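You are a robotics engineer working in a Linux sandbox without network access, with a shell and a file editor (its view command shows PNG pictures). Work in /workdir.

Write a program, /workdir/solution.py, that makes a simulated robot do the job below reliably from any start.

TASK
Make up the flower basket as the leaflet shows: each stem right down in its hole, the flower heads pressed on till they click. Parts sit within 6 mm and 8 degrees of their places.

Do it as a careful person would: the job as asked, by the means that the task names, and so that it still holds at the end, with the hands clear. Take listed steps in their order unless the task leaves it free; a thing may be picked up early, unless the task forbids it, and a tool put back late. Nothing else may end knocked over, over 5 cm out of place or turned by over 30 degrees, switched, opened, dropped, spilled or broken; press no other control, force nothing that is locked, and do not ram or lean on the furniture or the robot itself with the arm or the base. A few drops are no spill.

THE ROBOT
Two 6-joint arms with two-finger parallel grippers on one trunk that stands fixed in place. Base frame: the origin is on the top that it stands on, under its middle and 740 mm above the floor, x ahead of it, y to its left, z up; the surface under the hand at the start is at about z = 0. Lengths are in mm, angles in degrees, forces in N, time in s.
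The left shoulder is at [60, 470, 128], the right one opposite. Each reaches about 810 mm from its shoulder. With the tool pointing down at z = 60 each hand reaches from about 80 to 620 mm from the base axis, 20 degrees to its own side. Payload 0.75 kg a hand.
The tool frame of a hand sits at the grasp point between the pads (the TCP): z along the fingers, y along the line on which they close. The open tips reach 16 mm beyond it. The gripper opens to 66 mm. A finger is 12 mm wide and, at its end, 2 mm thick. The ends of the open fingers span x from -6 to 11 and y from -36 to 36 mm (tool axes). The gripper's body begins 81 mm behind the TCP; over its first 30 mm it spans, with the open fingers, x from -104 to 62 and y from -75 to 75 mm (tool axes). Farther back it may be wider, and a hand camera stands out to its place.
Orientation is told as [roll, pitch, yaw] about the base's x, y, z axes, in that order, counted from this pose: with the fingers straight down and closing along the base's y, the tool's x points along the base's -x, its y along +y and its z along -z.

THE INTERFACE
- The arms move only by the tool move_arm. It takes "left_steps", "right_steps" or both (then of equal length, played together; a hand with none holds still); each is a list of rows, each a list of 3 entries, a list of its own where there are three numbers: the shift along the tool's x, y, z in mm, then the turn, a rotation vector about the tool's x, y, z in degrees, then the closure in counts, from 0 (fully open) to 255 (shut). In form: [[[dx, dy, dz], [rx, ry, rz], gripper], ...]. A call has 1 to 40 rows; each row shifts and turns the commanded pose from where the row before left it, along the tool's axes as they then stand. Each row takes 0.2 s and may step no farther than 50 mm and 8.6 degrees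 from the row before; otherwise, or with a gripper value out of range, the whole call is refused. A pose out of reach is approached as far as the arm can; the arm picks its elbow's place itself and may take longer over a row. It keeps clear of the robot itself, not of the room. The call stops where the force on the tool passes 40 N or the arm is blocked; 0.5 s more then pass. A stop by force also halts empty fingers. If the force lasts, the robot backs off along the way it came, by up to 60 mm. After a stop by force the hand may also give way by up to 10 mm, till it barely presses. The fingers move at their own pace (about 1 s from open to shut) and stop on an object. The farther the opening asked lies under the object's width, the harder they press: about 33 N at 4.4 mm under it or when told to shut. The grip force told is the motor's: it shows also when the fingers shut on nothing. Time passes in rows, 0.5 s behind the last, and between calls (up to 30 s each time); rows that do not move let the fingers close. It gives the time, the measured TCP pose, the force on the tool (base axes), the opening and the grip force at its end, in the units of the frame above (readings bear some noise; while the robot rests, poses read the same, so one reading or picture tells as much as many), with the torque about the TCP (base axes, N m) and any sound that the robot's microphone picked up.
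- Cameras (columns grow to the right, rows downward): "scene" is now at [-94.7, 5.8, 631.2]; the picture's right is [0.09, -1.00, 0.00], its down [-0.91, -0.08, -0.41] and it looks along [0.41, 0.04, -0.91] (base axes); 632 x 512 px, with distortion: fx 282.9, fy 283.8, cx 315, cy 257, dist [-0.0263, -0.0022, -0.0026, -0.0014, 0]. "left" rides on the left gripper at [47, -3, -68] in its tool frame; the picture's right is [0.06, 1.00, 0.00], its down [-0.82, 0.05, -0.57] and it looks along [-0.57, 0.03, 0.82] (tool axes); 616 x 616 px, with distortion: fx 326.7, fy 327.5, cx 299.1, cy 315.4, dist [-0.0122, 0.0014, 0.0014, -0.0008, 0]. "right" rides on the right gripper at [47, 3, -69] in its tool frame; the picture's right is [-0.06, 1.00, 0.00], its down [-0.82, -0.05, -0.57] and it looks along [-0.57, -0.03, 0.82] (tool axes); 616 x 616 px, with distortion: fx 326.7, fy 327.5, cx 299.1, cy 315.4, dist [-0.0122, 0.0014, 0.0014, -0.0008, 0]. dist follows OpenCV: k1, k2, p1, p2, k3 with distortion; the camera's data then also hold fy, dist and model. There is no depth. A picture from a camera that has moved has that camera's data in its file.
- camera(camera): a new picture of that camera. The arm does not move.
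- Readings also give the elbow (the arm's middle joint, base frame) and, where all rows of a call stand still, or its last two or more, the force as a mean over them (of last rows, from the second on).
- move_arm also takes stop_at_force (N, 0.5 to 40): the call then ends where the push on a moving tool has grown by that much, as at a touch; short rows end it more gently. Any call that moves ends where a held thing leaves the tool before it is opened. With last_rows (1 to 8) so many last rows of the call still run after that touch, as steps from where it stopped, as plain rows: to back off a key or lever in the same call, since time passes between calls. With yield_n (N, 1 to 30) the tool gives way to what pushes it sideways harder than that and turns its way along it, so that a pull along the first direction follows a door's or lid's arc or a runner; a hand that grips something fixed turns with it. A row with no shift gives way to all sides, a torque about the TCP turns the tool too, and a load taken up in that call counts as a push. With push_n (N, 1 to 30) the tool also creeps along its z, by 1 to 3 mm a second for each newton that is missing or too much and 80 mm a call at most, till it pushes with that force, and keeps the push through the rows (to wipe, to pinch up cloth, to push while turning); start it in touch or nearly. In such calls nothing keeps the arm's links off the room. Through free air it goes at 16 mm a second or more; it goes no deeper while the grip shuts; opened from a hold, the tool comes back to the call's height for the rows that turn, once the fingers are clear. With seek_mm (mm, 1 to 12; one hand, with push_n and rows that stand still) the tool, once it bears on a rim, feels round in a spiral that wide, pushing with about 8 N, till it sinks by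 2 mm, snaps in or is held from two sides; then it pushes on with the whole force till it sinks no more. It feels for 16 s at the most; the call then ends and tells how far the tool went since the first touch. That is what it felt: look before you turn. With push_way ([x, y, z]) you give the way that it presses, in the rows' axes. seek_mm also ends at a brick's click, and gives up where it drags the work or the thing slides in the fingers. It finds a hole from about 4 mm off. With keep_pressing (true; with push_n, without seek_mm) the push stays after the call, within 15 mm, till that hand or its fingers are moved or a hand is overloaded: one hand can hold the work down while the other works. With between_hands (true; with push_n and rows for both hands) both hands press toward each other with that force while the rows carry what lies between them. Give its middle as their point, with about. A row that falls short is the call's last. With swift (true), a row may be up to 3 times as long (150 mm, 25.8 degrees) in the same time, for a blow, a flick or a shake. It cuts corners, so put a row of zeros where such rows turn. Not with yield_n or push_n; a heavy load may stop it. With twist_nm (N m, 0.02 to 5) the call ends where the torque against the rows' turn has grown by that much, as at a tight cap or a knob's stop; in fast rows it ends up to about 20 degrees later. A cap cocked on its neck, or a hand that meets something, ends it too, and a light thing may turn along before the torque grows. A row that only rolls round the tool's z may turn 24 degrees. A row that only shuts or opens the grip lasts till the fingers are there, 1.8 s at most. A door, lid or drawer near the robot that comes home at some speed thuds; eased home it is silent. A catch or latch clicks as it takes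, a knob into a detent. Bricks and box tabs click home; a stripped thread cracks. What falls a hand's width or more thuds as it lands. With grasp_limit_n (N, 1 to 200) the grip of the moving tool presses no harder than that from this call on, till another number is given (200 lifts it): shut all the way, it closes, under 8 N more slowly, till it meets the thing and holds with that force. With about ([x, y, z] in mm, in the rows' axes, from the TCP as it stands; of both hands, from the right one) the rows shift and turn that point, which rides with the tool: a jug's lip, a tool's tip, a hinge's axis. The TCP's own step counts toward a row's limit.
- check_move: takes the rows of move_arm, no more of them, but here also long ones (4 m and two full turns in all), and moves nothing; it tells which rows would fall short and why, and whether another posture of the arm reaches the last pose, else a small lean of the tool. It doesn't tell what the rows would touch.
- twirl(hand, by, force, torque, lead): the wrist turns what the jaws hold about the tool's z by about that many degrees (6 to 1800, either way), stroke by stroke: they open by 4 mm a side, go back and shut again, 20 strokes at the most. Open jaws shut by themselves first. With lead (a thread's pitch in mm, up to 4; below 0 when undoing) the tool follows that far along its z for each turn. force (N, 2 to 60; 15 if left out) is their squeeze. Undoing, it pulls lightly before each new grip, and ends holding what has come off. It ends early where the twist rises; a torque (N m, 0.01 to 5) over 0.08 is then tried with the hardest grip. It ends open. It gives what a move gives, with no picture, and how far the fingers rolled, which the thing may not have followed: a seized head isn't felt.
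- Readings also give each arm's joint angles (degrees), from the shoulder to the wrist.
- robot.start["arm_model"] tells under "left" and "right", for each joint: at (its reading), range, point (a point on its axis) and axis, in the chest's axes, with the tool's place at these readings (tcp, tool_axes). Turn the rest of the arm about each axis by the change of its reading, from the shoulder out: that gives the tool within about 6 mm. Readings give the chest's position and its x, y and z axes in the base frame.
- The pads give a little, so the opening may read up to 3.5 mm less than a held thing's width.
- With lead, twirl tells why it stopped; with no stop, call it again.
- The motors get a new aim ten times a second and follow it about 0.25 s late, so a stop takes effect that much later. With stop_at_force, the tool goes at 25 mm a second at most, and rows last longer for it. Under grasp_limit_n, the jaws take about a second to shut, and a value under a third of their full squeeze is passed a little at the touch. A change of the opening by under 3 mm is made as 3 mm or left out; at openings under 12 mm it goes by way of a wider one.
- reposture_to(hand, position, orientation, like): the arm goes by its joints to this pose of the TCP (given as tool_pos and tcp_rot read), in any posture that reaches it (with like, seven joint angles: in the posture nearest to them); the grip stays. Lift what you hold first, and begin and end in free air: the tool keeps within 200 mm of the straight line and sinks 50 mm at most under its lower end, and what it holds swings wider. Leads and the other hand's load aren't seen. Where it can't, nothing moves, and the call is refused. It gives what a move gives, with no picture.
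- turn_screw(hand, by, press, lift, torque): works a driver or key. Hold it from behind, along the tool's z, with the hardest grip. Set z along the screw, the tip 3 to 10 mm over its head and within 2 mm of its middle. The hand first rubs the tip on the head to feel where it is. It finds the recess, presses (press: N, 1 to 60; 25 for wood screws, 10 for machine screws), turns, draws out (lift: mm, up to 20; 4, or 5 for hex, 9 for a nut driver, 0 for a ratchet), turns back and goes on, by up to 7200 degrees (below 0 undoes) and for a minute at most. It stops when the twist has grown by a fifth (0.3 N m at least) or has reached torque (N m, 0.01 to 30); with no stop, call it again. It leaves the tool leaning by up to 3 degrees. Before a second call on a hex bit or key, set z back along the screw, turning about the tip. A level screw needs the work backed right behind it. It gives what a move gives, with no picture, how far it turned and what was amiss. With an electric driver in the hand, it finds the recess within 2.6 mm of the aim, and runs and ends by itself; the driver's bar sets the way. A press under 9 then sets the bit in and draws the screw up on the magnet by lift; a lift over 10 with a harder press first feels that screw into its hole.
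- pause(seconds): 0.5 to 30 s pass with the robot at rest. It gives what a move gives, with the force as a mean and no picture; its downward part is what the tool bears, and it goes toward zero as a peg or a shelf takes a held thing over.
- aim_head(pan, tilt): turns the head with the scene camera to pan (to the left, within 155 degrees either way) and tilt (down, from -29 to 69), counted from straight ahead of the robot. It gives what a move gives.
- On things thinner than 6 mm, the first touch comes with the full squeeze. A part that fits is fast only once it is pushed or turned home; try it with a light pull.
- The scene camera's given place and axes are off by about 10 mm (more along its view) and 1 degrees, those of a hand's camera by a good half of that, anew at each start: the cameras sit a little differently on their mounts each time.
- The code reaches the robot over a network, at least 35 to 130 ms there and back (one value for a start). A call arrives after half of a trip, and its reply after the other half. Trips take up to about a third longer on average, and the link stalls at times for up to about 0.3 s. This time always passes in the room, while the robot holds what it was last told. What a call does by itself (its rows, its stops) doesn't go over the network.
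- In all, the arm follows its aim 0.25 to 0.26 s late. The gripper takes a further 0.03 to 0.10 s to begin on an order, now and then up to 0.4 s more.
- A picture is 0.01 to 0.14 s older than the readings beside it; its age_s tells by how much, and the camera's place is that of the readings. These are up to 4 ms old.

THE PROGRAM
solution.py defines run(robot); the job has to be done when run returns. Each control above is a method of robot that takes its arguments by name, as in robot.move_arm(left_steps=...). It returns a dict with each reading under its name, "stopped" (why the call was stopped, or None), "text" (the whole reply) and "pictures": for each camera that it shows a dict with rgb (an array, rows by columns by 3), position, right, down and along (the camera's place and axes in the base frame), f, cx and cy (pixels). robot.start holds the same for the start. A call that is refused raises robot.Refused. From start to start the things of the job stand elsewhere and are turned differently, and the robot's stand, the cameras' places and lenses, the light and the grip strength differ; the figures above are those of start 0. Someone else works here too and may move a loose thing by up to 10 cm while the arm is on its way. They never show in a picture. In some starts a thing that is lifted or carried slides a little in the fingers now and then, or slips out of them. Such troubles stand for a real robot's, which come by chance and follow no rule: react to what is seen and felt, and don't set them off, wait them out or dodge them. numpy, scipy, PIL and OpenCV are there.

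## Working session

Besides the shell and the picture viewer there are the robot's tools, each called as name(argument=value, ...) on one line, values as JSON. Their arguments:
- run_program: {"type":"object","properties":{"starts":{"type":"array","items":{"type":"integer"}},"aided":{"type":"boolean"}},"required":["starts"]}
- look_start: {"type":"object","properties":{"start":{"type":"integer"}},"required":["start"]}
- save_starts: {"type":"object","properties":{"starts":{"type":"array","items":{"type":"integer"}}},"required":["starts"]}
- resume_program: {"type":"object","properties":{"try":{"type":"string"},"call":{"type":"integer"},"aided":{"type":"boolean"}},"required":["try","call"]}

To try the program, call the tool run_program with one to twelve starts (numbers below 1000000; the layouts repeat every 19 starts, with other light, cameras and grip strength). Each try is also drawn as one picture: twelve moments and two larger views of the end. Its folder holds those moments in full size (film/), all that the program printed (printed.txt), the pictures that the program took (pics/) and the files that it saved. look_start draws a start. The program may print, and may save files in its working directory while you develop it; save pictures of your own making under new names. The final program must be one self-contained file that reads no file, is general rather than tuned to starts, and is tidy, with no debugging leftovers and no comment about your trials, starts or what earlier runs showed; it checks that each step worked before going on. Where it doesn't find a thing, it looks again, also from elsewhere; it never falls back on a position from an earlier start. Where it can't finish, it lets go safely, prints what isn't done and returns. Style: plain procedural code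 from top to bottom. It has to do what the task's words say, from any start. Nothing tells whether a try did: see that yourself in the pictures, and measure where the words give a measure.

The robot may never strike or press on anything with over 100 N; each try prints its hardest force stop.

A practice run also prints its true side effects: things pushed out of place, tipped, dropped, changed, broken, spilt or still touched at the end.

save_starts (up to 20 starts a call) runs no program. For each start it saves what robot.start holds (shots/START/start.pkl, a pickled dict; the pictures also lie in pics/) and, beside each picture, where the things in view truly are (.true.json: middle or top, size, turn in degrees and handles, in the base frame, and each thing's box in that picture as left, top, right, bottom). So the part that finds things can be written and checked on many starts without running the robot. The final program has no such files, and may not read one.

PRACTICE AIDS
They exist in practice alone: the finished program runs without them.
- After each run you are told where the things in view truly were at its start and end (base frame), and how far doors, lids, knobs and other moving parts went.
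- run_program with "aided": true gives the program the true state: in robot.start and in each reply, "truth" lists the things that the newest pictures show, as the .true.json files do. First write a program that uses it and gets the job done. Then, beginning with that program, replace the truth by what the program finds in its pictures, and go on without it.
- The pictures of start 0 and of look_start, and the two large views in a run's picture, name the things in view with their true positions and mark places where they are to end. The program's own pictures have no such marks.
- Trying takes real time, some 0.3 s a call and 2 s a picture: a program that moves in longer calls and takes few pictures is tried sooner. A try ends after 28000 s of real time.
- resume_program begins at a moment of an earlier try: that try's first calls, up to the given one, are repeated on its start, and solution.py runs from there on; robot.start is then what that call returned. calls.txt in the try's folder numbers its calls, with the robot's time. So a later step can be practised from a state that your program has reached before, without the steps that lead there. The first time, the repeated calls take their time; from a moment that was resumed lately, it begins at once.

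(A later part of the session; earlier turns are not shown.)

```bash
cd /workdir && cat src/55_*
```

```text
# ---------------------------------------------------------------- colours

# Each colour is made of stretches in the plane of log(green / red) and log(green / blue): their ends, their width,
# and the most green that they may have as a share of the table's.
COLOURS = {"foam": [(0.21 + 0.34j, 0.25 + 0.41j, 0.10, 9)], "wood": [(-0.22 + 0.29j, -0.31 + 0.43j, 0.09, 9)],
           "blue": [(-0.14j, 0.17 - 0.23j, 0.08, 9)], "yellow": [(-0.12 + 0.62j, -0.16 + 2j, 0.17, 9)],
           "orange": [(-0.75 + 0.85j, -0.8 + 2j, 0.36, 9)], "leaf": [(0.5 + 0.8j, 1 + 1.9j, 0.3, 9)],
           "lime": [(0.17 + 0.7j, 0.36 + 1.3j, 0.22, 9), (0.65j, 0.1 + 1.3j, 0.14, 0.75)],
           "pine": [(0.24 + 0.42j, 0.7 + 0.8j, 0.18, 0.68), (0.65j, 0.3 + 0.8j, 0.25, 0.48)],
           "pale": [(-0.07 + 0.12j, -0.04 + 0.3j, 0.09, 9)], "print": [(0.08 + 0.18j, 0.4 + 0.6j, 0.14, 9)]}


def table_white(view):
    """The table's colour, by which the camera's colour cast and brightness are told."""
    pixels = project(view, np.transpose(grid(np.arange(120, 440, 12.0), np.arange(-480, 480, 12.0), [0])))
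    colours = sample(view["rgb"], pixels[in_picture(view, pixels)]).astype(float)
    return np.median(colours[(np.ptp(colours, axis=1) < 0.25 * colours.max(1)) & (colours.max(1) > 60)], axis=0)


def blank_arms(view, mask):
    for centres, radii in view["arms"]:
        depths = (centres - origin(view["pose"])) @ axis_of(view["pose"])
        for pixel, size in zip(project(view, centres), 1.15 * (radii + 8) * view["focal"][0] / np.maximum(depths, 100)):
            cv2.circle(mask, pixel.round().astype(int).tolist(), int(size), 1, -1)


def tint(view, colour):
    """Map of how well the pixels match a colour, from 0 to 1. "black" is the robot itself."""
    maps = view.setdefault("maps", {})
    if not maps:
        image = cv2.GaussianBlur(view["rgb"].astype(np.float32), (0, 0), 0.7)
        maps["balanced"] = (image + 4) / (WORLD["white"][view["camera"]] + 4).astype(np.float32)
        red, green, blue = cv2.split(maps["balanced"])
        maps["hue"] = np.log(green / red) + 1j * np.log(green / blue)
        maps["black"] = ((green < 0.36) & (abs(maps["hue"]) < 0.25)).astype(np.float32)
        if view["camera"] == "scene":
            blank_arms(view, maps["black"])
    if colour not in maps:
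        match = 0
        for start, end, width, brightest in COLOURS[colour]:
            share = ((maps["hue"] - start) / (end - start)).real.clip(0, 1)
            off = abs(maps["hue"] - start - share * (end - start)) / width
            match = np.maximum(match, np.minimum(2 - 1.5 * off, 0.5 + 5 * (brightest - maps["balanced"][..., 1])))
        maps[colour] = (match.clip(0, 1) * (1 - maps["black"])).astype(np.float32)
    return maps[colour]


def votes(view, colour, points):
    """1 where points show a colour, -1 where they do not and 0 where the view cannot tell."""
    key = "votes " + colour
    if key not in view.get("maps", {}):
        image = (2 * tint(view, colour) - 1) * (1 - tint(view, "black")) * (1 - view.get("explained", 0))
        image[[0, -1]] = image[:, [0, -1]] = 0
        view["maps"][key] = image.astype(np.float32)
    return sample(view["maps"][key], project(view, points))


def climb(score, poses, spread, frame=None, rounds=6, keep=8):
    """Improves the best of some poses by ever smaller random steps about a frame that rides with them."""
    frame = np.eye(4) if frame is None else frame
    for share in 0.62 ** np.arange(rounds):
        poses = poses[np.argsort(-score(poses))[:keep]]
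        steps = WORLD["rng"].normal(size=(480 // len(poses), 6)) * spread * share
        moves = shift(steps[:, :3]) @ turn(0, steps[:, 3]) @ turn(1, steps[:, 4]) @ turn(2, steps[:, 5])
        poses = np.concatenate([poses, (poses[:, None] @ frame @ moves @ inverse(frame)).reshape(-1, 4, 4)])
    scores = score(poses)
    return poses[np.argmax(scores)], scores.max()


# ---------------------------------------------------------------- fitting outlines

def hull_of(view, pose, piece):
    """Corners of a piece that lie on its outline in a view, and their pixels."""
    corners = place(pose, piece["corners"])
    pixels = project(view, corners)
    order = cv2.convexHull(pixels.astype(np.float32), returnPoints=False).ravel()
    return (corners[order], pixels[order]) if pixels.min() > -900 else (corners[:0], pixels[:0])


def hidden(view, points, things):
    """Which points lie in or behind one of the things or a finger."""
    rays = unit(origin(view["pose"]) - points)
    found = distance_to(things, points[:, None] + rays[:, None] * np.arange(2, 170, 3.0)[:, None], 2.0).min(1) < 0
    for centres, radii in view["arms"]:
        offsets = centres[:2 * len(FINGER_BALLS)] - points[:, None]
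        depths = np.clip((offsets * rays[:, None]).sum(-1), 0, 100)
        found |= (norm(offsets - depths[..., None] * rays[:, None]) < radii[:2 * len(FINGER_BALLS)] + 1.5).any(1)
    return found


def outline(view, thing, others):
    """For each piece of a thing: its colour, points on its visible outline and their outward normals."""
    pieces = [piece for piece in SHAPES[thing["kind"]] if piece["colour"]]
    hulls = [hull_of(view, thing["pose"], piece) for piece in pieces]
    for piece, (corners, pixels) in zip(pieces, hulls):
        if len(corners) < 3:
            continue
        sides = np.roll(pixels, -1, 0) - pixels
        marks = np.r_[0, np.cumsum(norm(sides))]
        at = np.arange(0.5, marks[-1], max(2.5, marks[-1] / 70))
        index = np.searchsorted(marks, at) - 1
        share = (at - marks[index]) / norm(sides[index])
        points = corners[index] + share[:, None] * (np.roll(corners, -1, 0) - corners)[index]
        normals, spots = unit(sides[index])[:, ::-1] * [1, -1], project(view, points)
        free = in_picture(view, spots, 4) & ~hidden(view, points, others)
        for _, other in hulls:
            if other is not pixels and len(other) > 2:
                free &= [cv2.pointPolygonTest(other.astype(np.float32), tuple(spot), True) < -1
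                         for spot in spots + 1.5 * normals]
        if free.any():
            yield piece["colour"], points[free], normals[free]


def find_edges(view, colour, spots, normals, reach):
    """Where along the normals a colour ends. Returns the offsets and their worth: 0 where there is no edge and
    NaN where the robot is in the way."""
    offsets = np.arange(-round(reach) - 3, round(reach) + 3.1, 0.5)
    lines = spots[:, None] + normals[:, None] * offsets[:, None]
    match, black = sample(tint(view, colour), lines), sample(tint(view, "black"), lines)
    step = ndimage.correlate1d(match, np.r_[[0.2] * 5, 0, 0, 0, [-0.2] * 5], axis=1, mode="nearest")
    step *= ndimage.maximum_filter1d(black, 13, axis=1) < 0.9
    step *= in_picture(view, lines, 2)
    best = np.argmax(step * np.exp(-0.4 * (offsets / reach) ** 2), axis=1)
    change = norm(np.gradient(sample(tint(view, "balanced"), lines), axis=1)) ** 2 + 1e-9
    change *= abs(offsets - offsets[best, None]) < 1.6
    worth = step[np.arange(len(best)), best]
    blocked = black[:, abs(offsets) <= 3].max(1) > 0.9
    return change @ offsets / change.sum(1), np.where(worth > 0.35, worth, np.where(blocked, np.nan, 0))


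def sightings(view, thing, others, reach):
    """Points of a thing, picture normals, the levels along them at which they are seen, and each one's worth."""
    reach = max(2.5, reach * view["focal"][0] / norm(middle(thing) - origin(view["pose"])))
    for colour, points, normals in outline(view, thing, others):
        spots = project(view, points)
        offsets, worth = find_edges(view, colour, spots, normals, reach)
        yield points, normals, (spots * normals).sum(1) + offsets, worth * EDGE_WEIGHT.get(colour, 1.0)
    if thing["kind"] == "basket":
        if "hole pixels" not in view:
            view["hole pixels"] = hole_pixels(view)
        for hole in place(thing["pose"], empty_holes()):
            gaps = norm(view["hole pixels"] - project(view, hole))
            if len(gaps) and gaps.min() < reach + 2:
                yield np.array([hole, hole]), np.eye(2), view["hole pixels"][gaps.argmin()], np.full(2, 4.0)


def empty_holes():
    filled = [part["hole"] for part in WORLD["parts"] if "hole" in part]
    return np.delete(HOLES, filled, axis=0)


EDGE_WEIGHT = {"foam": 0.15, "orange": 0.35, "pale": 0.3}


def fit(priors, views, reach, slack=None, expected=None):
    """Moves things so that their outlines meet the edges in the views, within `reach` mm at first.
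    priors: (thing, frame, spread) for each thing; it shifts and turns about that frame, by about its spread.
    slack: for each view the spread of its camera's pose; those cameras are moved too.
    expected: the pose that the first thing's spread counts from, if that is not its present one."""
    movers = list(priors) + [(view, view["pose"], spread) for view, spread in zip(views, slack or [])]
    starts = [mover["pose"] for mover, _, _ in movers]
    spreads = np.concatenate([spread for _, _, spread in movers]) + 1e-4
    values = np.zeros(len(spreads))
    if expected is not None:
        values[:6] = untwist(inverse(priors[0][1]) @ starts[0] @ inverse(expected) @ priors[0][1])
        starts[0] = expected
    for reach in np.geomspace(reach, 1.2, 4):
        slopes, misses, weights = [np.zeros((0, len(values)))], [[]], [[]]
        for seen, view in enumerate(views, len(priors)):
            for index, (thing, _, _) in enumerate(priors):
                for points, normals, levels, worth in sightings(view, thing, standing_things(thing), reach):
                    level = (project(view, points) * normals).sum(1)
                    pull = np.transpose([(project(view, points + way) * normals).sum(1) - level for way in np.eye(3)])
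                    rows = np.zeros((len(points), len(values)))
                    for moved, sign in [(index, 1)] + [(seen, -1)] * bool(slack):
                        frame = movers[moved][1]
                        spin = np.radians(np.cross(points - place(frame, values[6 * moved:6 * moved + 3]), pull))
                        rows[:, 6 * moved:6 * moved + 6] = sign * np.c_[pull @ frame[:3, :3], spin @ frame[:3, :3]]
                    slopes.append(rows), misses.append(levels - level), weights.append(np.nan_to_num(worth))
        slopes, misses, weights = np.concatenate(slopes), np.concatenate(misses), np.concatenate(weights)
        step = np.zeros(len(values))
        for scale in np.geomspace(2 * reach, 0.6 + 0.3 * reach, 6):
            trust = 0.25 * weights**2 / (1 + ((misses - slopes @ step) / scale) ** 2)
            step = np.linalg.solve(slopes.T @ (slopes * trust[:, None]) + np.diag(spreads**-2.0),
                                   slopes.T @ (trust * misses) - values / spreads**2)
        values += step
        for (mover, frame, _), start, moved in zip(movers, starts, values.reshape(-1, 6)):
            mover["pose"] = frame @ twist(moved) @ inverse(frame) @ start


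def agreement(thing, views):
    """Share of a thing's visible outline that the views bear out."""
    good = total = 0
    for view in views:
        scale = view["focal"][0] / norm(middle(thing) - origin(view["pose"]))
        for colour, points, normals in outline(view, thing, standing_things(thing)):
            reach = max(2.5, scale * (4 if colour in ("leaf", "orange", "pale", "foam") else 1.8))
            worth = find_edges(view, colour, project(view, points), normals, reach)[1]
            weight = 0.3 if colour == "pale" else 1
            good, total = good + weight * (worth > 0).sum(), total + weight * (worth >= 0).sum()
    return good / (total + 6)


# ---------------------------------------------------------------- finding the furniture

def frame_marks(length, depth, height, inset):
    along_x, along_y = np.linspace(-0.45, 0.45, 5) * length, np.linspace(-0.45, 0.45, 4) * depth
    return np.concatenate([np.transpose(grid(along_x, [inset - depth / 2, depth / 2 - inset], [height])),
                           np.transpose(grid([inset - length / 2, length / 2 - inset], along_y, [height]))])


def ring_marks(radius, height, count):
    return place(turn(2, np.arange(count) * 360 / count), [radius, 0, height])


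LEAFLET_PRINTS = np.array([[0, 156, 221], [0, 53, 211], [0, -49, 215], [0, -151, 211], [0, 155, 121],
                           [0, 53, 121], [0, -49, 121], [0, 104, 40], [0, -99, 48]], float)
# Colour, points that show it and points that do not.
MARKS = {
    "basket": ("foam", np.r_[ring_marks(45, 58, 8), ring_marks(65, 58, 16)],
               np.r_[ring_marks(77, 58, 16), ring_marks(95, 58, 8)]),
    "rack": ("wood", np.r_[frame_marks(209, 168, 34, 25), frame_marks(209, 168, 34, 6)],
             np.r_[frame_marks(209, 168, 17, -16), frame_marks(209, 168, 17, -30)]),
    "tray": ("blue", np.r_[frame_marks(226, 168, 10, 25), frame_marks(226, 168, 10, 6)],
             np.r_[frame_marks(226, 168, 10, -8), frame_marks(226, 168, 10, -25)]),
    "leaflet": ("print", place(LEAFLET_FACE, np.concatenate([LEAFLET_PRINTS + [0, y, 0] for y in (-12, 0, 12)])),
                place(LEAFLET_FACE, np.concatenate([LEAFLET_PRINTS + [0, y, z] for y, z in ((-42, 0), (42, 0), (30, -28))]))),
}
ON_TABLE = np.array([1, 1, 0, 0, 0, 1.0])


def furniture_score(kind, views, poses, every=1, cap=1):
    """How much the views look like a piece of furniture at each of the poses, up to 1.
    With a cap of 0, only what speaks against it counts."""
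    colour, inside, outside = MARKS[kind]
    return np.mean([np.minimum(sign * votes(view, colour, place(poses, marks[::every])), cap).mean(-1)
                    for view in views for sign, marks in ((1, inside), (-1, outside))], 0)


def find_furniture(kind, views, near=None, radius=120):
    """Best pose on the table, anywhere or near an earlier pose, and its score."""
    score = partial(furniture_score, kind, views)
    if near is None:
        yaws = [0] if kind == "basket" else np.arange(-36, 37, 6) - 90 * (kind != "leaflet")
        x, y, yaw = grid(np.arange(120, 620, 14.0), np.arange(-440, 441, 14.0), yaws)
        poses = shift(np.c_[x, y, 0 * x]) @ turn(2, yaw)
    else:
        x, y = grid(*[np.linspace(-radius, radius, 25)] * 2)
        poses = near @ shift(np.c_[x, y, 0 * x])
    poses = poses[np.argsort(-score(poses, 4))[:600]]
    return climb(score, poses, ON_TABLE * [8, 8, 0, 0, 0, 0 if kind == "basket" else 4])


def find_walls(view):
    """Where the table ends at the wall ahead and at the wall on the right."""
    tint(view, "black")
    greenness = view["maps"]["hue"].real.clip(-0.08, 0.02).astype(np.float32)
    steps, walls = np.arange(500, 900, 4.0), []
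    for way, across in (([1, 0, 0], np.outer(np.arange(-520, -330, 8), [0, 1, 0])),
                        ([0, -1, 0], np.outer(np.arange(250, 620, 8), [1, 0, 0]))):
        profile = np.median(sample(greenness, project(view, np.outer(steps, way)[:, None] + across)), axis=1)
        walls.append(steps[np.argmin(ndimage.gaussian_filter1d(profile, 3, order=1))])
    return walls[0], -walls[1]


# ---------------------------------------------------------------- finding the parts

# Height along each part's axis and colour of its most telling spot.
MAIN_SPOT = {"leaf sprig": (62, "leaf"), "short stem": (63, "lime"), "long stem": (93, "pine"),
             "cosmos head": (18, "orange"), "pompom head": (24, "yellow"), "lily": (70, "lime")}
# Where the parts are laid out, in the frame of the rack or the tray.
SLOTS = {"leaf sprig": ("rack", [(82.5, -58), (82.5, 0), (27.5, 58)]), "lily": ("rack", [(-27.5, 58)]),
         "short stem": ("rack", [(-82.5, -58), (-27.5, -58), (27.5, -58)]),
         "long stem": ("rack", [(-82.5, 0), (-27.5, 0), (27.5, 0)]),
         "cosmos head": ("tray", [(-70, -37), (0, -37), (70, -37)]),
         "pompom head": ("tray", [(-70, 37), (0, 37), (70, 37)])}
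SLOT_LEVEL = 4.0


def silhouette_probes(kind, slant, count=14):
    """Points just inside and outside each colour of a part that is seen from the x side, at a slant to its axis.
    Returns the points and their weights for each colour."""
    onto = turn(1, slant)[:3, :3]
    pieces = sorted(SHAPES[kind], key=lambda piece: piece["corners"].mean(0) @ onto[:, 2])
    labels = np.zeros((120, 440), np.uint8)
    for label, piece in enumerate(pieces, 1):
        flat = (piece["corners"] @ onto[:, :2] * 2 + [380, 60]).round().astype(np.int32)
        cv2.fillConvexPoly(labels, cv2.convexHull(flat), label)
    outside, nearest = ndimage.distance_transform_edt(labels == 0, return_indices=True)
    owner, probes = labels[tuple(nearest)], {}
    spans = np.array([[0, 0]] + [piece["profile"][0][[0, -1]] for piece in pieces])
    for colour in dict.fromkeys(piece["colour"] for piece in SHAPES[kind]):
        mine = np.isin(owner, [label for label, piece in enumerate(pieces, 1) if piece["colour"] == colour])
        inside = ndimage.distance_transform_edt(mine & (labels > 0))
        bands = [np.argwhere(band.T) for band in ((inside > 3) & (inside < 8), mine & (outside > 4) & (outside < 9))]
        pixels = np.concatenate([band[np.linspace(0, len(band) - 1, count).astype(int)] if len(band)
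                                 else np.zeros((count, 2), int) for band in bands])
        flat = (pixels - [380, 60]) / 2
        heights = np.clip(flat[:, 0] / (onto[2, 0] - 1e-6), *spans[owner[pixels[:, 1], pixels[:, 0]]].T)
        weights = np.repeat([len(bands[0]), -0.5 * len(bands[1])], count) * EDGE_WEIGHT.get(colour, 1.0)
        probes[colour] = np.c_[flat, heights * onto[2, 2]] @ onto.T, weights
    return probes


@lru_cache(maxsize=None)
def probe_table(kind):
    """The probes of a part for slants in steps of 6 degrees."""
    rows = [silhouette_probes(kind, slant) for slant in range(0, 181, 6)]
    return {colour: [np.array([row[colour][i] for row in rows]) for i in (0, 1)] for colour in rows[0]}


def likeness(kind, poses, views, above=0):
    """How much the views look like a part at each of the poses, up to 1. The part counts from a height on."""
    total, axis = 0, axis_of(poses)
    for view in views:
        back = origin(view["pose"]) - place(poses, MAIN_SPOT[kind][0] * UP)
        side = unit(np.cross(axis, back))
        axes, slant = np.stack([np.cross(side, axis), side, axis], 1), (angle_between(axis, back) / 6 + 0.5).astype(int)
        found = worth = 0
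        for colour, (points, weights) in probe_table(kind).items():
            weights = (weights * (points[..., 2] > (above or -99)))[slant]
            found = found + (votes(view, colour, points[slant] @ axes + origin(poses)[:, None]) * weights).sum(1)
            worth = worth + abs(weights).sum(1)
        total = total + found / worth
    return total / len(views)


def settle(part, views, frame, spread):
    """Fits a part to views from a rough pose. It may shift and turn about a frame by about the spread.
    Returns how well the views agree with it."""
    kind, start, spread = part["kind"], part["pose"], np.asarray(spread, float)
    riding, above, main = inverse(start) @ frame, buried(part), MAIN_SPOT[kind][0] * UP

    def score(poses):
        moved = norm(place(poses, main) - place(start, main)) / max(spread[:3])
        bent = angle_between(axis_of(poses), axis_of(start)) / max(spread[3:])
        return likeness(kind, poses, views, above) - 0.02 * (moved**2 + bent**2)

    part["pose"] = climb(score, start[None], spread, riding, rounds=4)[0]
    fit([(part, frame, spread)], views, 3, expected=start)
    return agreement(part, views)


def settle_at_rest(part, views, play=4.0):
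    """Fits a part that stands in a hole or rests on something."""
    if buried(part):
        return settle(part, views, part["pose"] @ shift(buried(part) * UP), [play, play, 0.7, 1.2, 1.2, 0])
    frame = shift(place(part["pose"], MAIN_SPOT[part["kind"]][0] * UP))
    return settle(part, views, frame, [1.3 * play, 1.3 * play, 0.8, 1.5, 1.5, 1.5 * play])


def standing_at(kind, pose, views):
    """The part that stands at about a pose, or None."""
    part = {"kind": kind, "pose": pose}
    if distance_to(WORLD["parts"], middle(part)) < 0:
        return None
    for view in views:
        mark_explained(view)
    worth = settle_at_rest(part, views, 3) + likeness(kind, part["pose"][None], views, buried(part))[0]
    return part if worth > 1.0 else None


def mark_explained(view):
    """Blanks out the known parts, so that they are not found again."""
    mask = np.zeros(view["rgb"].shape[:2], np.uint8)
    for part in WORLD["parts"]:
        for piece in SHAPES[part["kind"]]:
            pixels = hull_of(view, part["pose"], piece)[1]
            if len(pixels):
                cv2.fillConvexPoly(mask, pixels.round().astype(np.int32), 1)
    view["explained"] = cv2.dilate(mask, np.ones((5, 5), np.uint8))
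    view["maps"] = {key: image for key, image in view.get("maps", {}).items() if not key.startswith("votes")}


def loose_pixels(view, kind):
    """Pixels of a part's main colour that no known part accounts for."""
    mask = (tint(view, MAIN_SPOT[kind][1]) > 0.8) & (view["explained"] == 0)
    return np.argwhere(ndimage.binary_opening(mask, np.ones((2, 2))))[:, ::-1]


def search(kind, views):
    """A part of a kind, lying any way, that is not yet known; or None."""
    rng, main = WORLD["rng"], MAIN_SPOT[kind][0]
    for view in views:
        mark_explained(view)
    anchors = []
    for view in views:
        pixels = rng.permutation(loose_pixels(view, kind))[:400]
        anchors += [at_height(view, pixels, height) for height in np.arange(3, 150, 3.0)]
    anchors = np.concatenate(anchors)
    anchors = anchors[~np.isnan(anchors[:, 0])]
    support = sum(votes(view, MAIN_SPOT[kind][1], anchors) for view in views)
    anchors, support = anchors[support > 1.5], support[support > 1.5]
    free = (distance_to(furniture(), anchors) > 0) & (distance_to([WORLD["leaflet"]], anchors) > 7)
    if not free.any():
        return None
    anchors = anchors[free][np.argsort(-support[free] + rng.random(free.sum()))[:500]]

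    def score(poses):
        ends = place(poses, np.outer([3, main, LENGTH[kind] - 3], UP))
        room = np.minimum(ends[..., 2], distance_to([WORLD["leaflet"]], ends) - 3)
        return likeness(kind, poses, views) - 0.05 * np.maximum(0, [1, radius_at(kind, main) / 2, 1] - room).sum(1)

    offsets = rng.uniform(10, 130, 20000) if kind == "lily" else rng.normal(main, 5, 20000)
    poses = along(rng.choice(anchors, 20000), rng.normal(size=(20000, 3))) @ shift(-offsets[:, None] * UP)
    scores, found = score(poses), []
    for _ in range(4):
        best = poses[np.argmax(scores)]
        same = (norm(origin(poses) - origin(best)) < 25) & (angle_between(axis_of(poses), axis_of(best)) < 45)
        pose = climb(score, poses[same][np.argsort(-scores[same])[:8]], [3, 3, 8, 9, 9, 0], shift(main * UP), 7)[0]
        part, scores[same] = {"kind": kind, "pose": pose}, -9
        fit([(part, pose @ shift(main * UP), np.array([4, 4, 4, 8, 8, 0]))], views, 3)
        found.append((agreement(part, views) + score(part["pose"][None])[0], part))
    worth, part = max(found, key=lambda pair: pair[0])
    part["worth"] = worth
    return part if worth > 0.85 else None
```

```bash
cd /workdir && cat src/60_* src/70_*
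```

```text
# ---------------------------------------------------------------- room for the arms

def finger_balls():
    """Balls (x, y, z, radius) that fill a finger, with y counted from its pad."""
    balls = []
    for depth in (1.5, 6, 12, 19, 28, 39, 52, 68, 85):
        radius = min(1.2 + 0.205 * depth, 15)
        low, high = max(-2 - 0.32 * depth, -20), min(8.5 + 0.3 * depth, 25)
        balls += [[x, radius + 0.03 * depth, 16 - depth, radius] for x in np.linspace(low + radius, high - radius, 3)]
    return np.array(balls)


FINGER_BALLS = finger_balls()
HAND_BALLS = np.array([[x, y, -96, 24] for x in (-14, 14) for y in (-60, -30, 0, 30, 60)]
                      + [[47, 0, -70, 24], [44, 0, -100, 24], [-86, -14, -99, 26], [-86, 14, -99, 26],
                         [-72, 0, -118, 38], [-40, 0, -122, 36], [0, 0, -132, 44], [0, 0, -165, 44], [0, 0, -200, 50]])
FOREARM_BALLS = np.array([[0, 0, z, 46] for z in np.linspace(0, 250, 6)])
UPPER_ARM_BALLS = np.array([[0, 0, z, 44] for z in (150, 225, 296)])
MAST_RADIUS = 55.0
BASE_RADIUS = 105.0


@lru_cache(maxsize=None)
def part_balls(kind):
    """Balls that fill a part."""
    heights = np.linspace(3, LENGTH[kind] - 3, int(LENGTH[kind] / 6) + 1)
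    balls = [np.r_[point, min(radius, 5)] for height, radius in zip(heights, radius_at(kind, heights))
             for point in ring_marks(radius - min(radius, 5), height, 6 if radius > 6 else 1)]
    return np.array(balls)


def arm_balls(hand, joints, opening, held=None):
    """Middles and radii of balls that fill an arm and what it holds: (kind, pose in the tool frame)."""
    upper, fore, _, tool = arm_frames(hand, joints)
    finger = FINGER_BALLS + [0, opening / 2, 0, 0]
    groups = [(tool, np.r_[finger, finger * [1, -1, 1, 1], HAND_BALLS]), (fore, FOREARM_BALLS), (upper, UPPER_ARM_BALLS)]
    if held:
        groups.append((tool @ held[1], part_balls(held[0])))
    return (np.concatenate([place(pose, balls[:, :3]) for pose, balls in groups], -2),
            np.concatenate([balls[:, 3] for _, balls in groups]))


def load_of(hand):
    part = ARM[hand]["holds"]
    return part and (part["kind"], ARM[hand]["in hand"])


def balls_now(hand):
    return arm_balls(hand, ARM[hand]["aim"], ARM[hand]["width"], load_of(hand))


def gap_to_balls(points, radii, balls):
    """Least gap between sets of balls and one other set."""
    centres, sizes = balls
    squares = (points**2).sum(-1)[..., None] - 2 * points @ centres.T + (centres**2).sum(-1)
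    return ((np.sqrt(squares.clip(0)) - sizes).min(-1) - radii).min(-1)


def clearance(hand, joints, opening, things, held=None, other=None, floor=-4.0):
    """Least gap of an arm to the room, the things and the other arm's balls, up to 20 mm; -99 out of reach."""
    joints = np.asarray(joints, float)
    found, valid = np.full(joints.shape[:-1], -99.0), ~np.isnan(joints).any(-1)
    points, radii = arm_balls(hand, joints[valid], opening, held)
    x, y, z = np.moveaxis(points, -1, 0)
    room = np.min([z - floor, WORLD["walls"][0] - 10 - x, 2 * (y - radii - WORLD["walls"][1] - 6) + radii, np.hypot(x, y) - MAST_RADIUS,
                   np.maximum(np.hypot(x - 60, abs(y) - 470) - BASE_RADIUS, z - 170)], axis=0)
    gaps = (np.minimum(room, distance_to(things, points, 70.0)) - radii).min(-1)
    if other:
        gaps = np.minimum(gaps, gap_to_balls(points, radii, other) - 12)
    found[valid] = np.minimum(gaps, 20)
    return found


def room_now(hand, joints):
    return clearance(hand, joints, ARM[hand]["width"], standing_things(), load_of(hand), balls_now(OTHER[hand]))


def passable(hand, start, goal, margin):
    """Whether the arm can swing from one posture to another with room to spare."""
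    count = int(abs(goal - start) @ [0.7, 0.6, 0.5, 0.25, 0.3, 0.17]) + 3
    path = np.linspace(start, goal, count)
    tips = origin(tool_at(hand, path))
    if tips[:, 2].min() < min(tips[0, 2], tips[-1, 2]) - 40 or norm(tips - np.linspace(*tips[[0, -1]], count)).max() > 170:
        return False
    gaps = room_now(hand, path)
    gone = np.r_[0, np.cumsum(norm(np.diff(tips, axis=0)))]
    needed = np.minimum(gaps[0] + 0.12 * gone, gaps[-1] + 0.12 * (gone[-1] - gone)) - 1.5
    return (gaps >= np.minimum(needed, margin)).all()


def rest_joints(hand):
    return joints_for(hand, shift([410, -SIDE[hand] * 410, 330]) @ pointing(SIDE[hand] * 10, 15))


def find_route(hand, goal, margin):
    """Postures that lead the arm to a goal, or None."""
    start = ARM[hand]["aim"]
    if passable(hand, start, goal, margin):
        return [goal]
    stops = [rest_joints(hand)]
    for joints in (start, goal, (start + goal) / 2):
        tool = tool_at(hand, joints)
        stops += [joints_for(hand, shift(up * UP) @ tool @ shift(-back * UP), joints)
                  for up, back in ((50, 0), (110, 0), (170, 0), (0, 70), (70, 70), (130, 90))]
    rng = WORLD["rng"]
    strays = start + np.outer(rng.random(60), goal - start) + rng.normal([0, 0, -12, 0, 0, 0], [12, 12, 15, 15, 15, 15], (60, 6))
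    stops += list(strays[((strays > JOINT_LOW + 12) & (strays < JOINT_HIGH - 12)).all(1) & (abs(strays[:, 4]) > 15)])
    stops = [stop for stop, gap in zip(stops, room_now(hand, stops)) if gap >= margin][:36]
    routes = [[stop] for stop in stops] + [[one, two] for one in stops for two in stops if one is not two]
    known = {}
    for route in sorted(routes, key=lambda route: 40 * len(route) + norm(np.diff([start, *route, goal], axis=0)).sum()):
        legs = [(start, route[0]), (route[-1], goal), *zip(route, route[1:])]
        for one, two in legs:
            if (id(one), id(two)) not in known:
                known[id(one), id(two)] = passable(hand, one, two, margin)
            if not known[id(one), id(two)]:
                break
        else:
            return route + [goal]
    return None


def drive(robot, hand, route):
    for joints in route:
        stopped = swing(robot, hand, joints)
        if stopped:
            raise Trouble("the arm stopped on its way: " + stopped)


def travel(robot, hand, goal, clear_way=True):
    """Takes an arm to a posture through free air. The other arm makes way if it has to."""
    if abs(goal - ARM[hand]["aim"]).max() < 0.5:
        return
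    other = OTHER[hand]
    blocked = gap_to_balls(*arm_balls(hand, goal, ARM[hand]["width"], load_of(hand)), balls_now(other)) < 15
    route = None if blocked else find_route(hand, goal, 16)
    if route is None and clear_way:
        travel(robot, other, rest_joints(other), False)
        route = find_route(hand, goal, 16)
    route = route or find_route(hand, goal, 6)
    if route is None:
        raise Trouble("no free way for the arm")
    drive(robot, hand, route)


def travel_to_best(robot, hand, postures, worth):
    """Takes an arm to the best of some postures that it has a free way to. Returns which one that is."""
    for _ in range(4):
        best = np.argmax(worth)
        route = find_route(hand, postures[best], 16)
        if route:
            drive(robot, hand, route)
            return best
        worth = worth - 100 * (norm(postures - postures[best]) < 40)
    raise Trouble("no free way for the arm")


# ---------------------------------------------------------------- where to look from

def aimed(hand, target, heading, slant, distance, above_middle=18.0):
    """Tool poses whose camera sees a target, a little above the picture's middle, along a ray with a heading and a
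    slant from straight down."""
    axes = pointing(heading, slant + above_middle - 35)
    ray = axis_of(pointing(heading, slant))
    return shift(target - ray * np.asarray(distance)[..., None] - place(axes, origin(camera_mount(hand)))) @ axes


def free_sight(eyes, targets, things, balls=None):
    """Least gap, up to 8 mm, between the things and the lines of sight from each eye to the targets."""
    rays = unit(eyes[:, None] - targets)
    points = targets[:, None] + rays[:, :, None] * np.arange(14, 150, 4.0)[:, None]
    gaps = distance_to(things, points, 8.0).min((1, 2))
    return np.minimum(gaps, gap_to_balls(points[:, :, ::2], 0, balls).min(1)) if balls else gaps


def viewpoints(hand, target, slants, distances, other=None, floor=0.0):
    """Postures with room to spare from which a hand's camera sees a target, and the camera's places."""
    heading, slant, distance = grid(np.arange(-180, 180, 10.0), slants, distances)
    tools = aimed(hand, target, heading, slant, distance)
    joints = joints_for(hand, tools)
    good = clearance(hand, joints, FULL_OPENING, standing_things(), load_of(hand), other, floor) > 14
    good &= abs(joints[:, 5]) < 150
    return joints[good], origin(tools @ camera_mount(hand))[good]


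def inspect(robot, target, count, distances=(250, 300), floor=160.0):
    """Views of a place from different sides, by the hand that is better placed for it."""
    hands = sorted(SIDE, key=lambda hand: norm(SHOULDER[hand] - target) + 500 * bool(ARM[hand]["holds"]))
    for hand in hands:
        joints, eyes = viewpoints(hand, target, [12, 25, 38], distances, floor=floor)
        if len(joints) > 4 * count:
            break
    if not len(joints):
        return []
    travel(robot, OTHER[hand], rest_joints(OTHER[hand]))
    if ARM[hand]["holds"] is None and ARM[hand]["closure"]:
        set_opening(robot, hand, FULL_OPENING)
    rays, views = unit(eyes - target), []
    worth = 2 * np.mean([free_sight(eyes, target + way[None], furniture()) for way in ring_marks(25, 0, 4)], axis=0)
    apart = np.full(len(joints), 42.0)
    for _ in range(count):
        effort = 0.03 * norm(joints - ARM[hand]["aim"]) + 0.03 * norm(eyes - target)
        best = travel_to_best(robot, hand, joints, worth + apart - effort)
        views.append(look(robot, hand))
        apart = np.minimum(apart, angle_between(rays, rays[best]))
    return views


# ---------------------------------------------------------------- getting to know the table

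# Heading from the shoulder's line, slant and distance of the calibration views, with the tool's roll.
CALIBRATION_VIEWS = [(0, 38, 290, 0), (-35, 46, 260, 0), (-30, 34, 215, 15), (0, 30, 210, 0), (30, 38, 215, -15),
                     (25, 50, 230, 0), (0, 46, 195, 0)]


def rest_arms(robot):
    for hand in sorted(SIDE, key=lambda hand: -tool_now(hand)[2, 3]):
        travel(robot, hand, rest_joints(hand))


def carry_along(kind, pose):
    """Gives a piece of furniture a new pose. The parts that stand in it go with it."""
    thing = WORLD[kind]
    move = pose @ inverse(thing["pose"])
    for part in WORLD["parts"]:
        if part is not ARM["left"]["holds"] and part is not ARM["right"]["holds"] and (
                kind == "basket" and "hole" in part or distance_to([thing], origin(part["pose"])) < 1.5):
            part["pose"] = move @ part["pose"]
    thing["pose"] = pose


def overview(robot):
    """Looks over the table with the arms out of the way, and marks the furniture that is new or moved."""
    rest_arms(robot)
    WORLD["scene"] = look(robot, "scene")
    for kind in FURNITURE:
        pose, worth = find_furniture(kind, [WORLD["scene"]])
        if kind not in WORLD:
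            if worth < 0.4:
                raise Trouble("the " + kind + " is not to be seen")
            WORLD[kind] = {"kind": kind, "pose": pose, "seen": pose, "moved": True}
        elif has_moved(kind, [WORLD["scene"]], WORLD[kind]["seen"], pose):
            move = shift(origin(pose) - origin(WORLD[kind]["seen"])) if kind == "basket" else \
                pose @ inverse(WORLD[kind]["seen"])
            carry_along(kind, move @ WORLD[kind]["pose"])
            WORLD[kind].update(seen=pose, moved=True)


def has_moved(kind, views, old, new):
    gains = [furniture_score(kind, views, new, cap=cap) - furniture_score(kind, views, old, cap=cap) for cap in (1, 0)]
    return gains[0] > 0.15 and gains[1] > 0.08 and norm(origin(new) - origin(old)) > 9


def check_furniture(scene, own):
    """Makes sure from the scene camera's view and a hand's that nothing has been moved."""
    for kind in FURNITURE:
        views, pose = [scene, own] if kind == "basket" else [scene], WORLD[kind]["seen"]
        if has_moved(kind, views, pose, find_furniture(kind, views, pose)[0]):
            raise Trouble("the " + kind + " has been moved")


def calibration_series(robot, hand):
    """Views of the empty basket from several sides."""
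    target, views = place(WORLD["basket"]["pose"], HOLES[0]), []
    for heading, slant, distance, roll in CALIBRATION_VIEWS:
        heading = bearing(target - SHOULDER[hand]) + SIDE[hand] * heading
        tools = aimed(hand, target, heading, slant, distance + np.arange(0, 130, 10.0), 21) @ turn(2, roll)
        joints = joints_for(hand, tools)
        floor = 185 if hand == "right" else 110
        roomy = clearance(hand, joints, FULL_OPENING, furniture(), floor=floor) > 12
        if roomy.any():
            travel(robot, hand, joints[np.argmax(roomy)])
            views.append(look(robot, hand))
    travel(robot, hand, rest_joints(hand))
    return views


def calibrate(robot):
    """Finds the joints' offsets and the hand cameras' mounts from the basket's holes and the fingers' outlines."""
    views, outlines, first, WORLD["basket"]["moved"] = [], {}, None, False
    for hand in SIDE:
        series = calibration_series(robot, hand)
        outlines[hand] = finger_outline(series)
        for view in series:
            pixels = hole_pixels(view)
            pose, pairs = match_holes(view, pixels, origin(WORLD["basket"]["pose"]), 7, (0.8, 1.2))
            if len(pairs) >= 6:
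                first = pose if first is None else first
                thirds = round(wrap(basket_values(pose)[2] - basket_values(first)[2]) / 120)
                spots, holes = np.transpose(pairs)
                view["holes"] = np.where(holes == 0, 0, (holes - 1) // 3 * 3 + 1 + (holes - 1 + thirds) % 3)
                view["spots"] = pixels[spots]
                views.append(view)
    overview(robot)
    if WORLD["basket"]["moved"] or min(sum(view["camera"] == hand for view in views) for hand in SIDE) < 4:
        raise Trouble("the basket's holes were not seen well enough")
    pose, miss = fit_calibration(first, views, outlines)
    for hand in SIDE:
        ARM[hand]["calibration"] *= miss < 0.5
        resync(hand)
    if miss >= 0.5:
        raise Trouble("the cameras could not be calibrated")
    WORLD["basket"]["pose"] = pose


def fit_furniture(kind, views, reach, spread, slack=None):
    """Fits the basket, the rack or the tray to hand views."""
    thing = WORLD[kind]
    before = thing["pose"]
    fit([(thing, before, spread)], views, reach, slack)
    after, thing["pose"] = thing["pose"], before
    carry_along(kind, after)


def survey(robot, kind):
    """Looks closely at the basket, the rack or the tray, and at the parts that stand in it. Returns the views."""
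    thing = WORLD[kind]
    views = inspect(robot, middle(thing) + 15 * UP, 3 if kind == "rack" else 2, (290, 330), 185)
    pose, worth = find_furniture(kind, views, thing["pose"], 35)
    if worth < 0.2:
        raise Trouble("the " + kind + " is not where it was")
    carry_along(kind, pose)
    if kind == "basket":
        found, pairs = match_holes(views[0], hole_pixels(views[0]), origin(pose), 4)
        if len(pairs) > 4:
            carry_along(kind, pose @ turn(2, wrap(basket_values(found)[2] - basket_values(pose)[2], 120)))
    fit_furniture(kind, views, 7, ON_TABLE * 6)
    gather_standing(kind, views)
    thing["moved"] = False
    return views


def correct_head(scene):
    """Finds the scene camera's true pose from the furniture that the hands have located."""
    known = [WORLD[kind] for kind in ("basket", "rack", "tray")]
    scene["pose"] = shift(np.mean([origin(thing["pose"]) - origin(thing["seen"]) for thing in known], 0)) @ scene["pose"]
    fit([(thing, thing["pose"], np.zeros(6)) for thing in known], [scene], 16, [np.r_[12, 12, 16, 1, 1, 1.0]])
    WORLD["head_error"] = inverse(scene["given"]) @ scene["pose"]
    for kind in FURNITURE:
        WORLD[kind]["seen"] = find_furniture(kind, [scene])[0]
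    WORLD["leaflet"]["pose"] = WORLD["leaflet"]["seen"]
    WORLD["walls"] = find_walls(scene)


def missing(kind):
    return len(SLOTS[kind][1]) - len(parts_of(kind))


def gather_standing(holder, views):
    """Notes the parts that the views show standing in their slots in the rack or the tray."""
    for kind, (where, slots) in SLOTS.items():
        for x, y in slots * (where == holder):
            pose = WORLD[where]["pose"] @ shift([x, y, SLOT_LEVEL])
            seen = [view for view in views if in_picture(view, project(view, origin(pose)), 15)]
            part = missing(kind) and len(seen) > 1 and standing_at(kind, pose, seen)
            if part:
                WORLD["parts"].append(part)


def stray_places(scene, kind):
    """Places where the scene camera sees a part's colour that nothing known accounts for, the largest first."""
    mark_explained(scene)
    mask = (tint(scene, MAIN_SPOT[kind][1]) > 0.6) & (scene["explained"] == 0)
    labels, _ = ndimage.label(ndimage.binary_dilation(mask, iterations=2))
    places = []
    for label in np.argsort(-np.bincount(labels[mask]))[:25]:
        pixels = np.argwhere(mask & (labels == label))[:, ::-1]
        line = np.concatenate([at_height(scene, pixels.mean(0), z) for z in np.arange(150, 9, -5.0)]) if len(pixels) > 4 else []
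        if len(line) and distance_to([WORLD["leaflet"]], line).min() > 2:
            spot = line[np.argmax((distance_to(furniture(), line) < 10) | (line[:, 2] < 11))]
            if 60 < spot[0] < WORLD["walls"][0] and WORLD["walls"][1] < spot[1] < 640:
                places.append(spot)
    return places


def hiding_places():
    """Places that the scene camera sees badly."""
    return [place(WORLD[kind]["pose"], [x, y, 15]) if kind != "basket" else origin(WORLD[kind]["pose"]) + [x, y, 40]
            for kind, x, y in (("basket", 90, 0), ("rack", 0, 110), ("basket", -20, 0), ("rack", 90, 0),
                               ("rack", -90, 0), ("tray", 0, 0), ("leaflet", 20, -240), ("leaflet", 20, 240))] \
        + [np.array([150.0, y, 15]) for y in (-300, -120, 120, 300)]


def seek(robot, kind, views=(), places=()):
    """Looks for the missing parts of a kind: in views at hand, at given places, where the scene camera sees
    something, and last where it cannot see."""
    tried, hunch = [], views and search(kind, views)
    while missing(kind):
        strays = stray_places(WORLD["scene"], kind)
        leads = ([middle(hunch)] if hunch else []) + list(places) + strays[:3] + hiding_places() + strays[3:]
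        lead = next((lead for lead in leads if all(norm(lead - old) > 35 for old in tried)), None)
        if lead is None:
            return
        tried.append(lead)
        views = inspect(robot, lead, 3, (200, 250, 300, 340), max(150 if missing("lily") else 110, basket_top() + 20))
        hunch = views and search(kind, views)
        if hunch and hunch["worth"] > 1.15 and norm(middle(hunch) - lead) < 70:
            WORLD["parts"].append(hunch)
            hunch = missing(kind) and search(kind, views)


def prepare(robot):
    """Calibrates the cameras and finds the furniture and all the parts."""
    WORLD["white"] = {camera: table_white(make_view(camera, picture))
                      for camera, picture in robot.start["pictures"].items()}
    WORLD["walls"] = 900.0, -580.0
    take_readings(robot.aim_head(pan=0, tilt=62))
    overview(robot)
    calibrate(robot)
    WORLD["parts"] = []
    views = {kind: survey(robot, kind) for kind in ("tray", "rack")}
    overview(robot)
    if any(WORLD[kind]["moved"] for kind in ("basket", "tray", "rack")):
        raise Trouble("something has been moved")
    correct_head(WORLD["scene"])
    for kind in sorted(SLOTS, key=lambda kind: kind != "lily"):
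        if missing(kind):
            seek(robot, kind, views[SLOTS[kind][0]])
```

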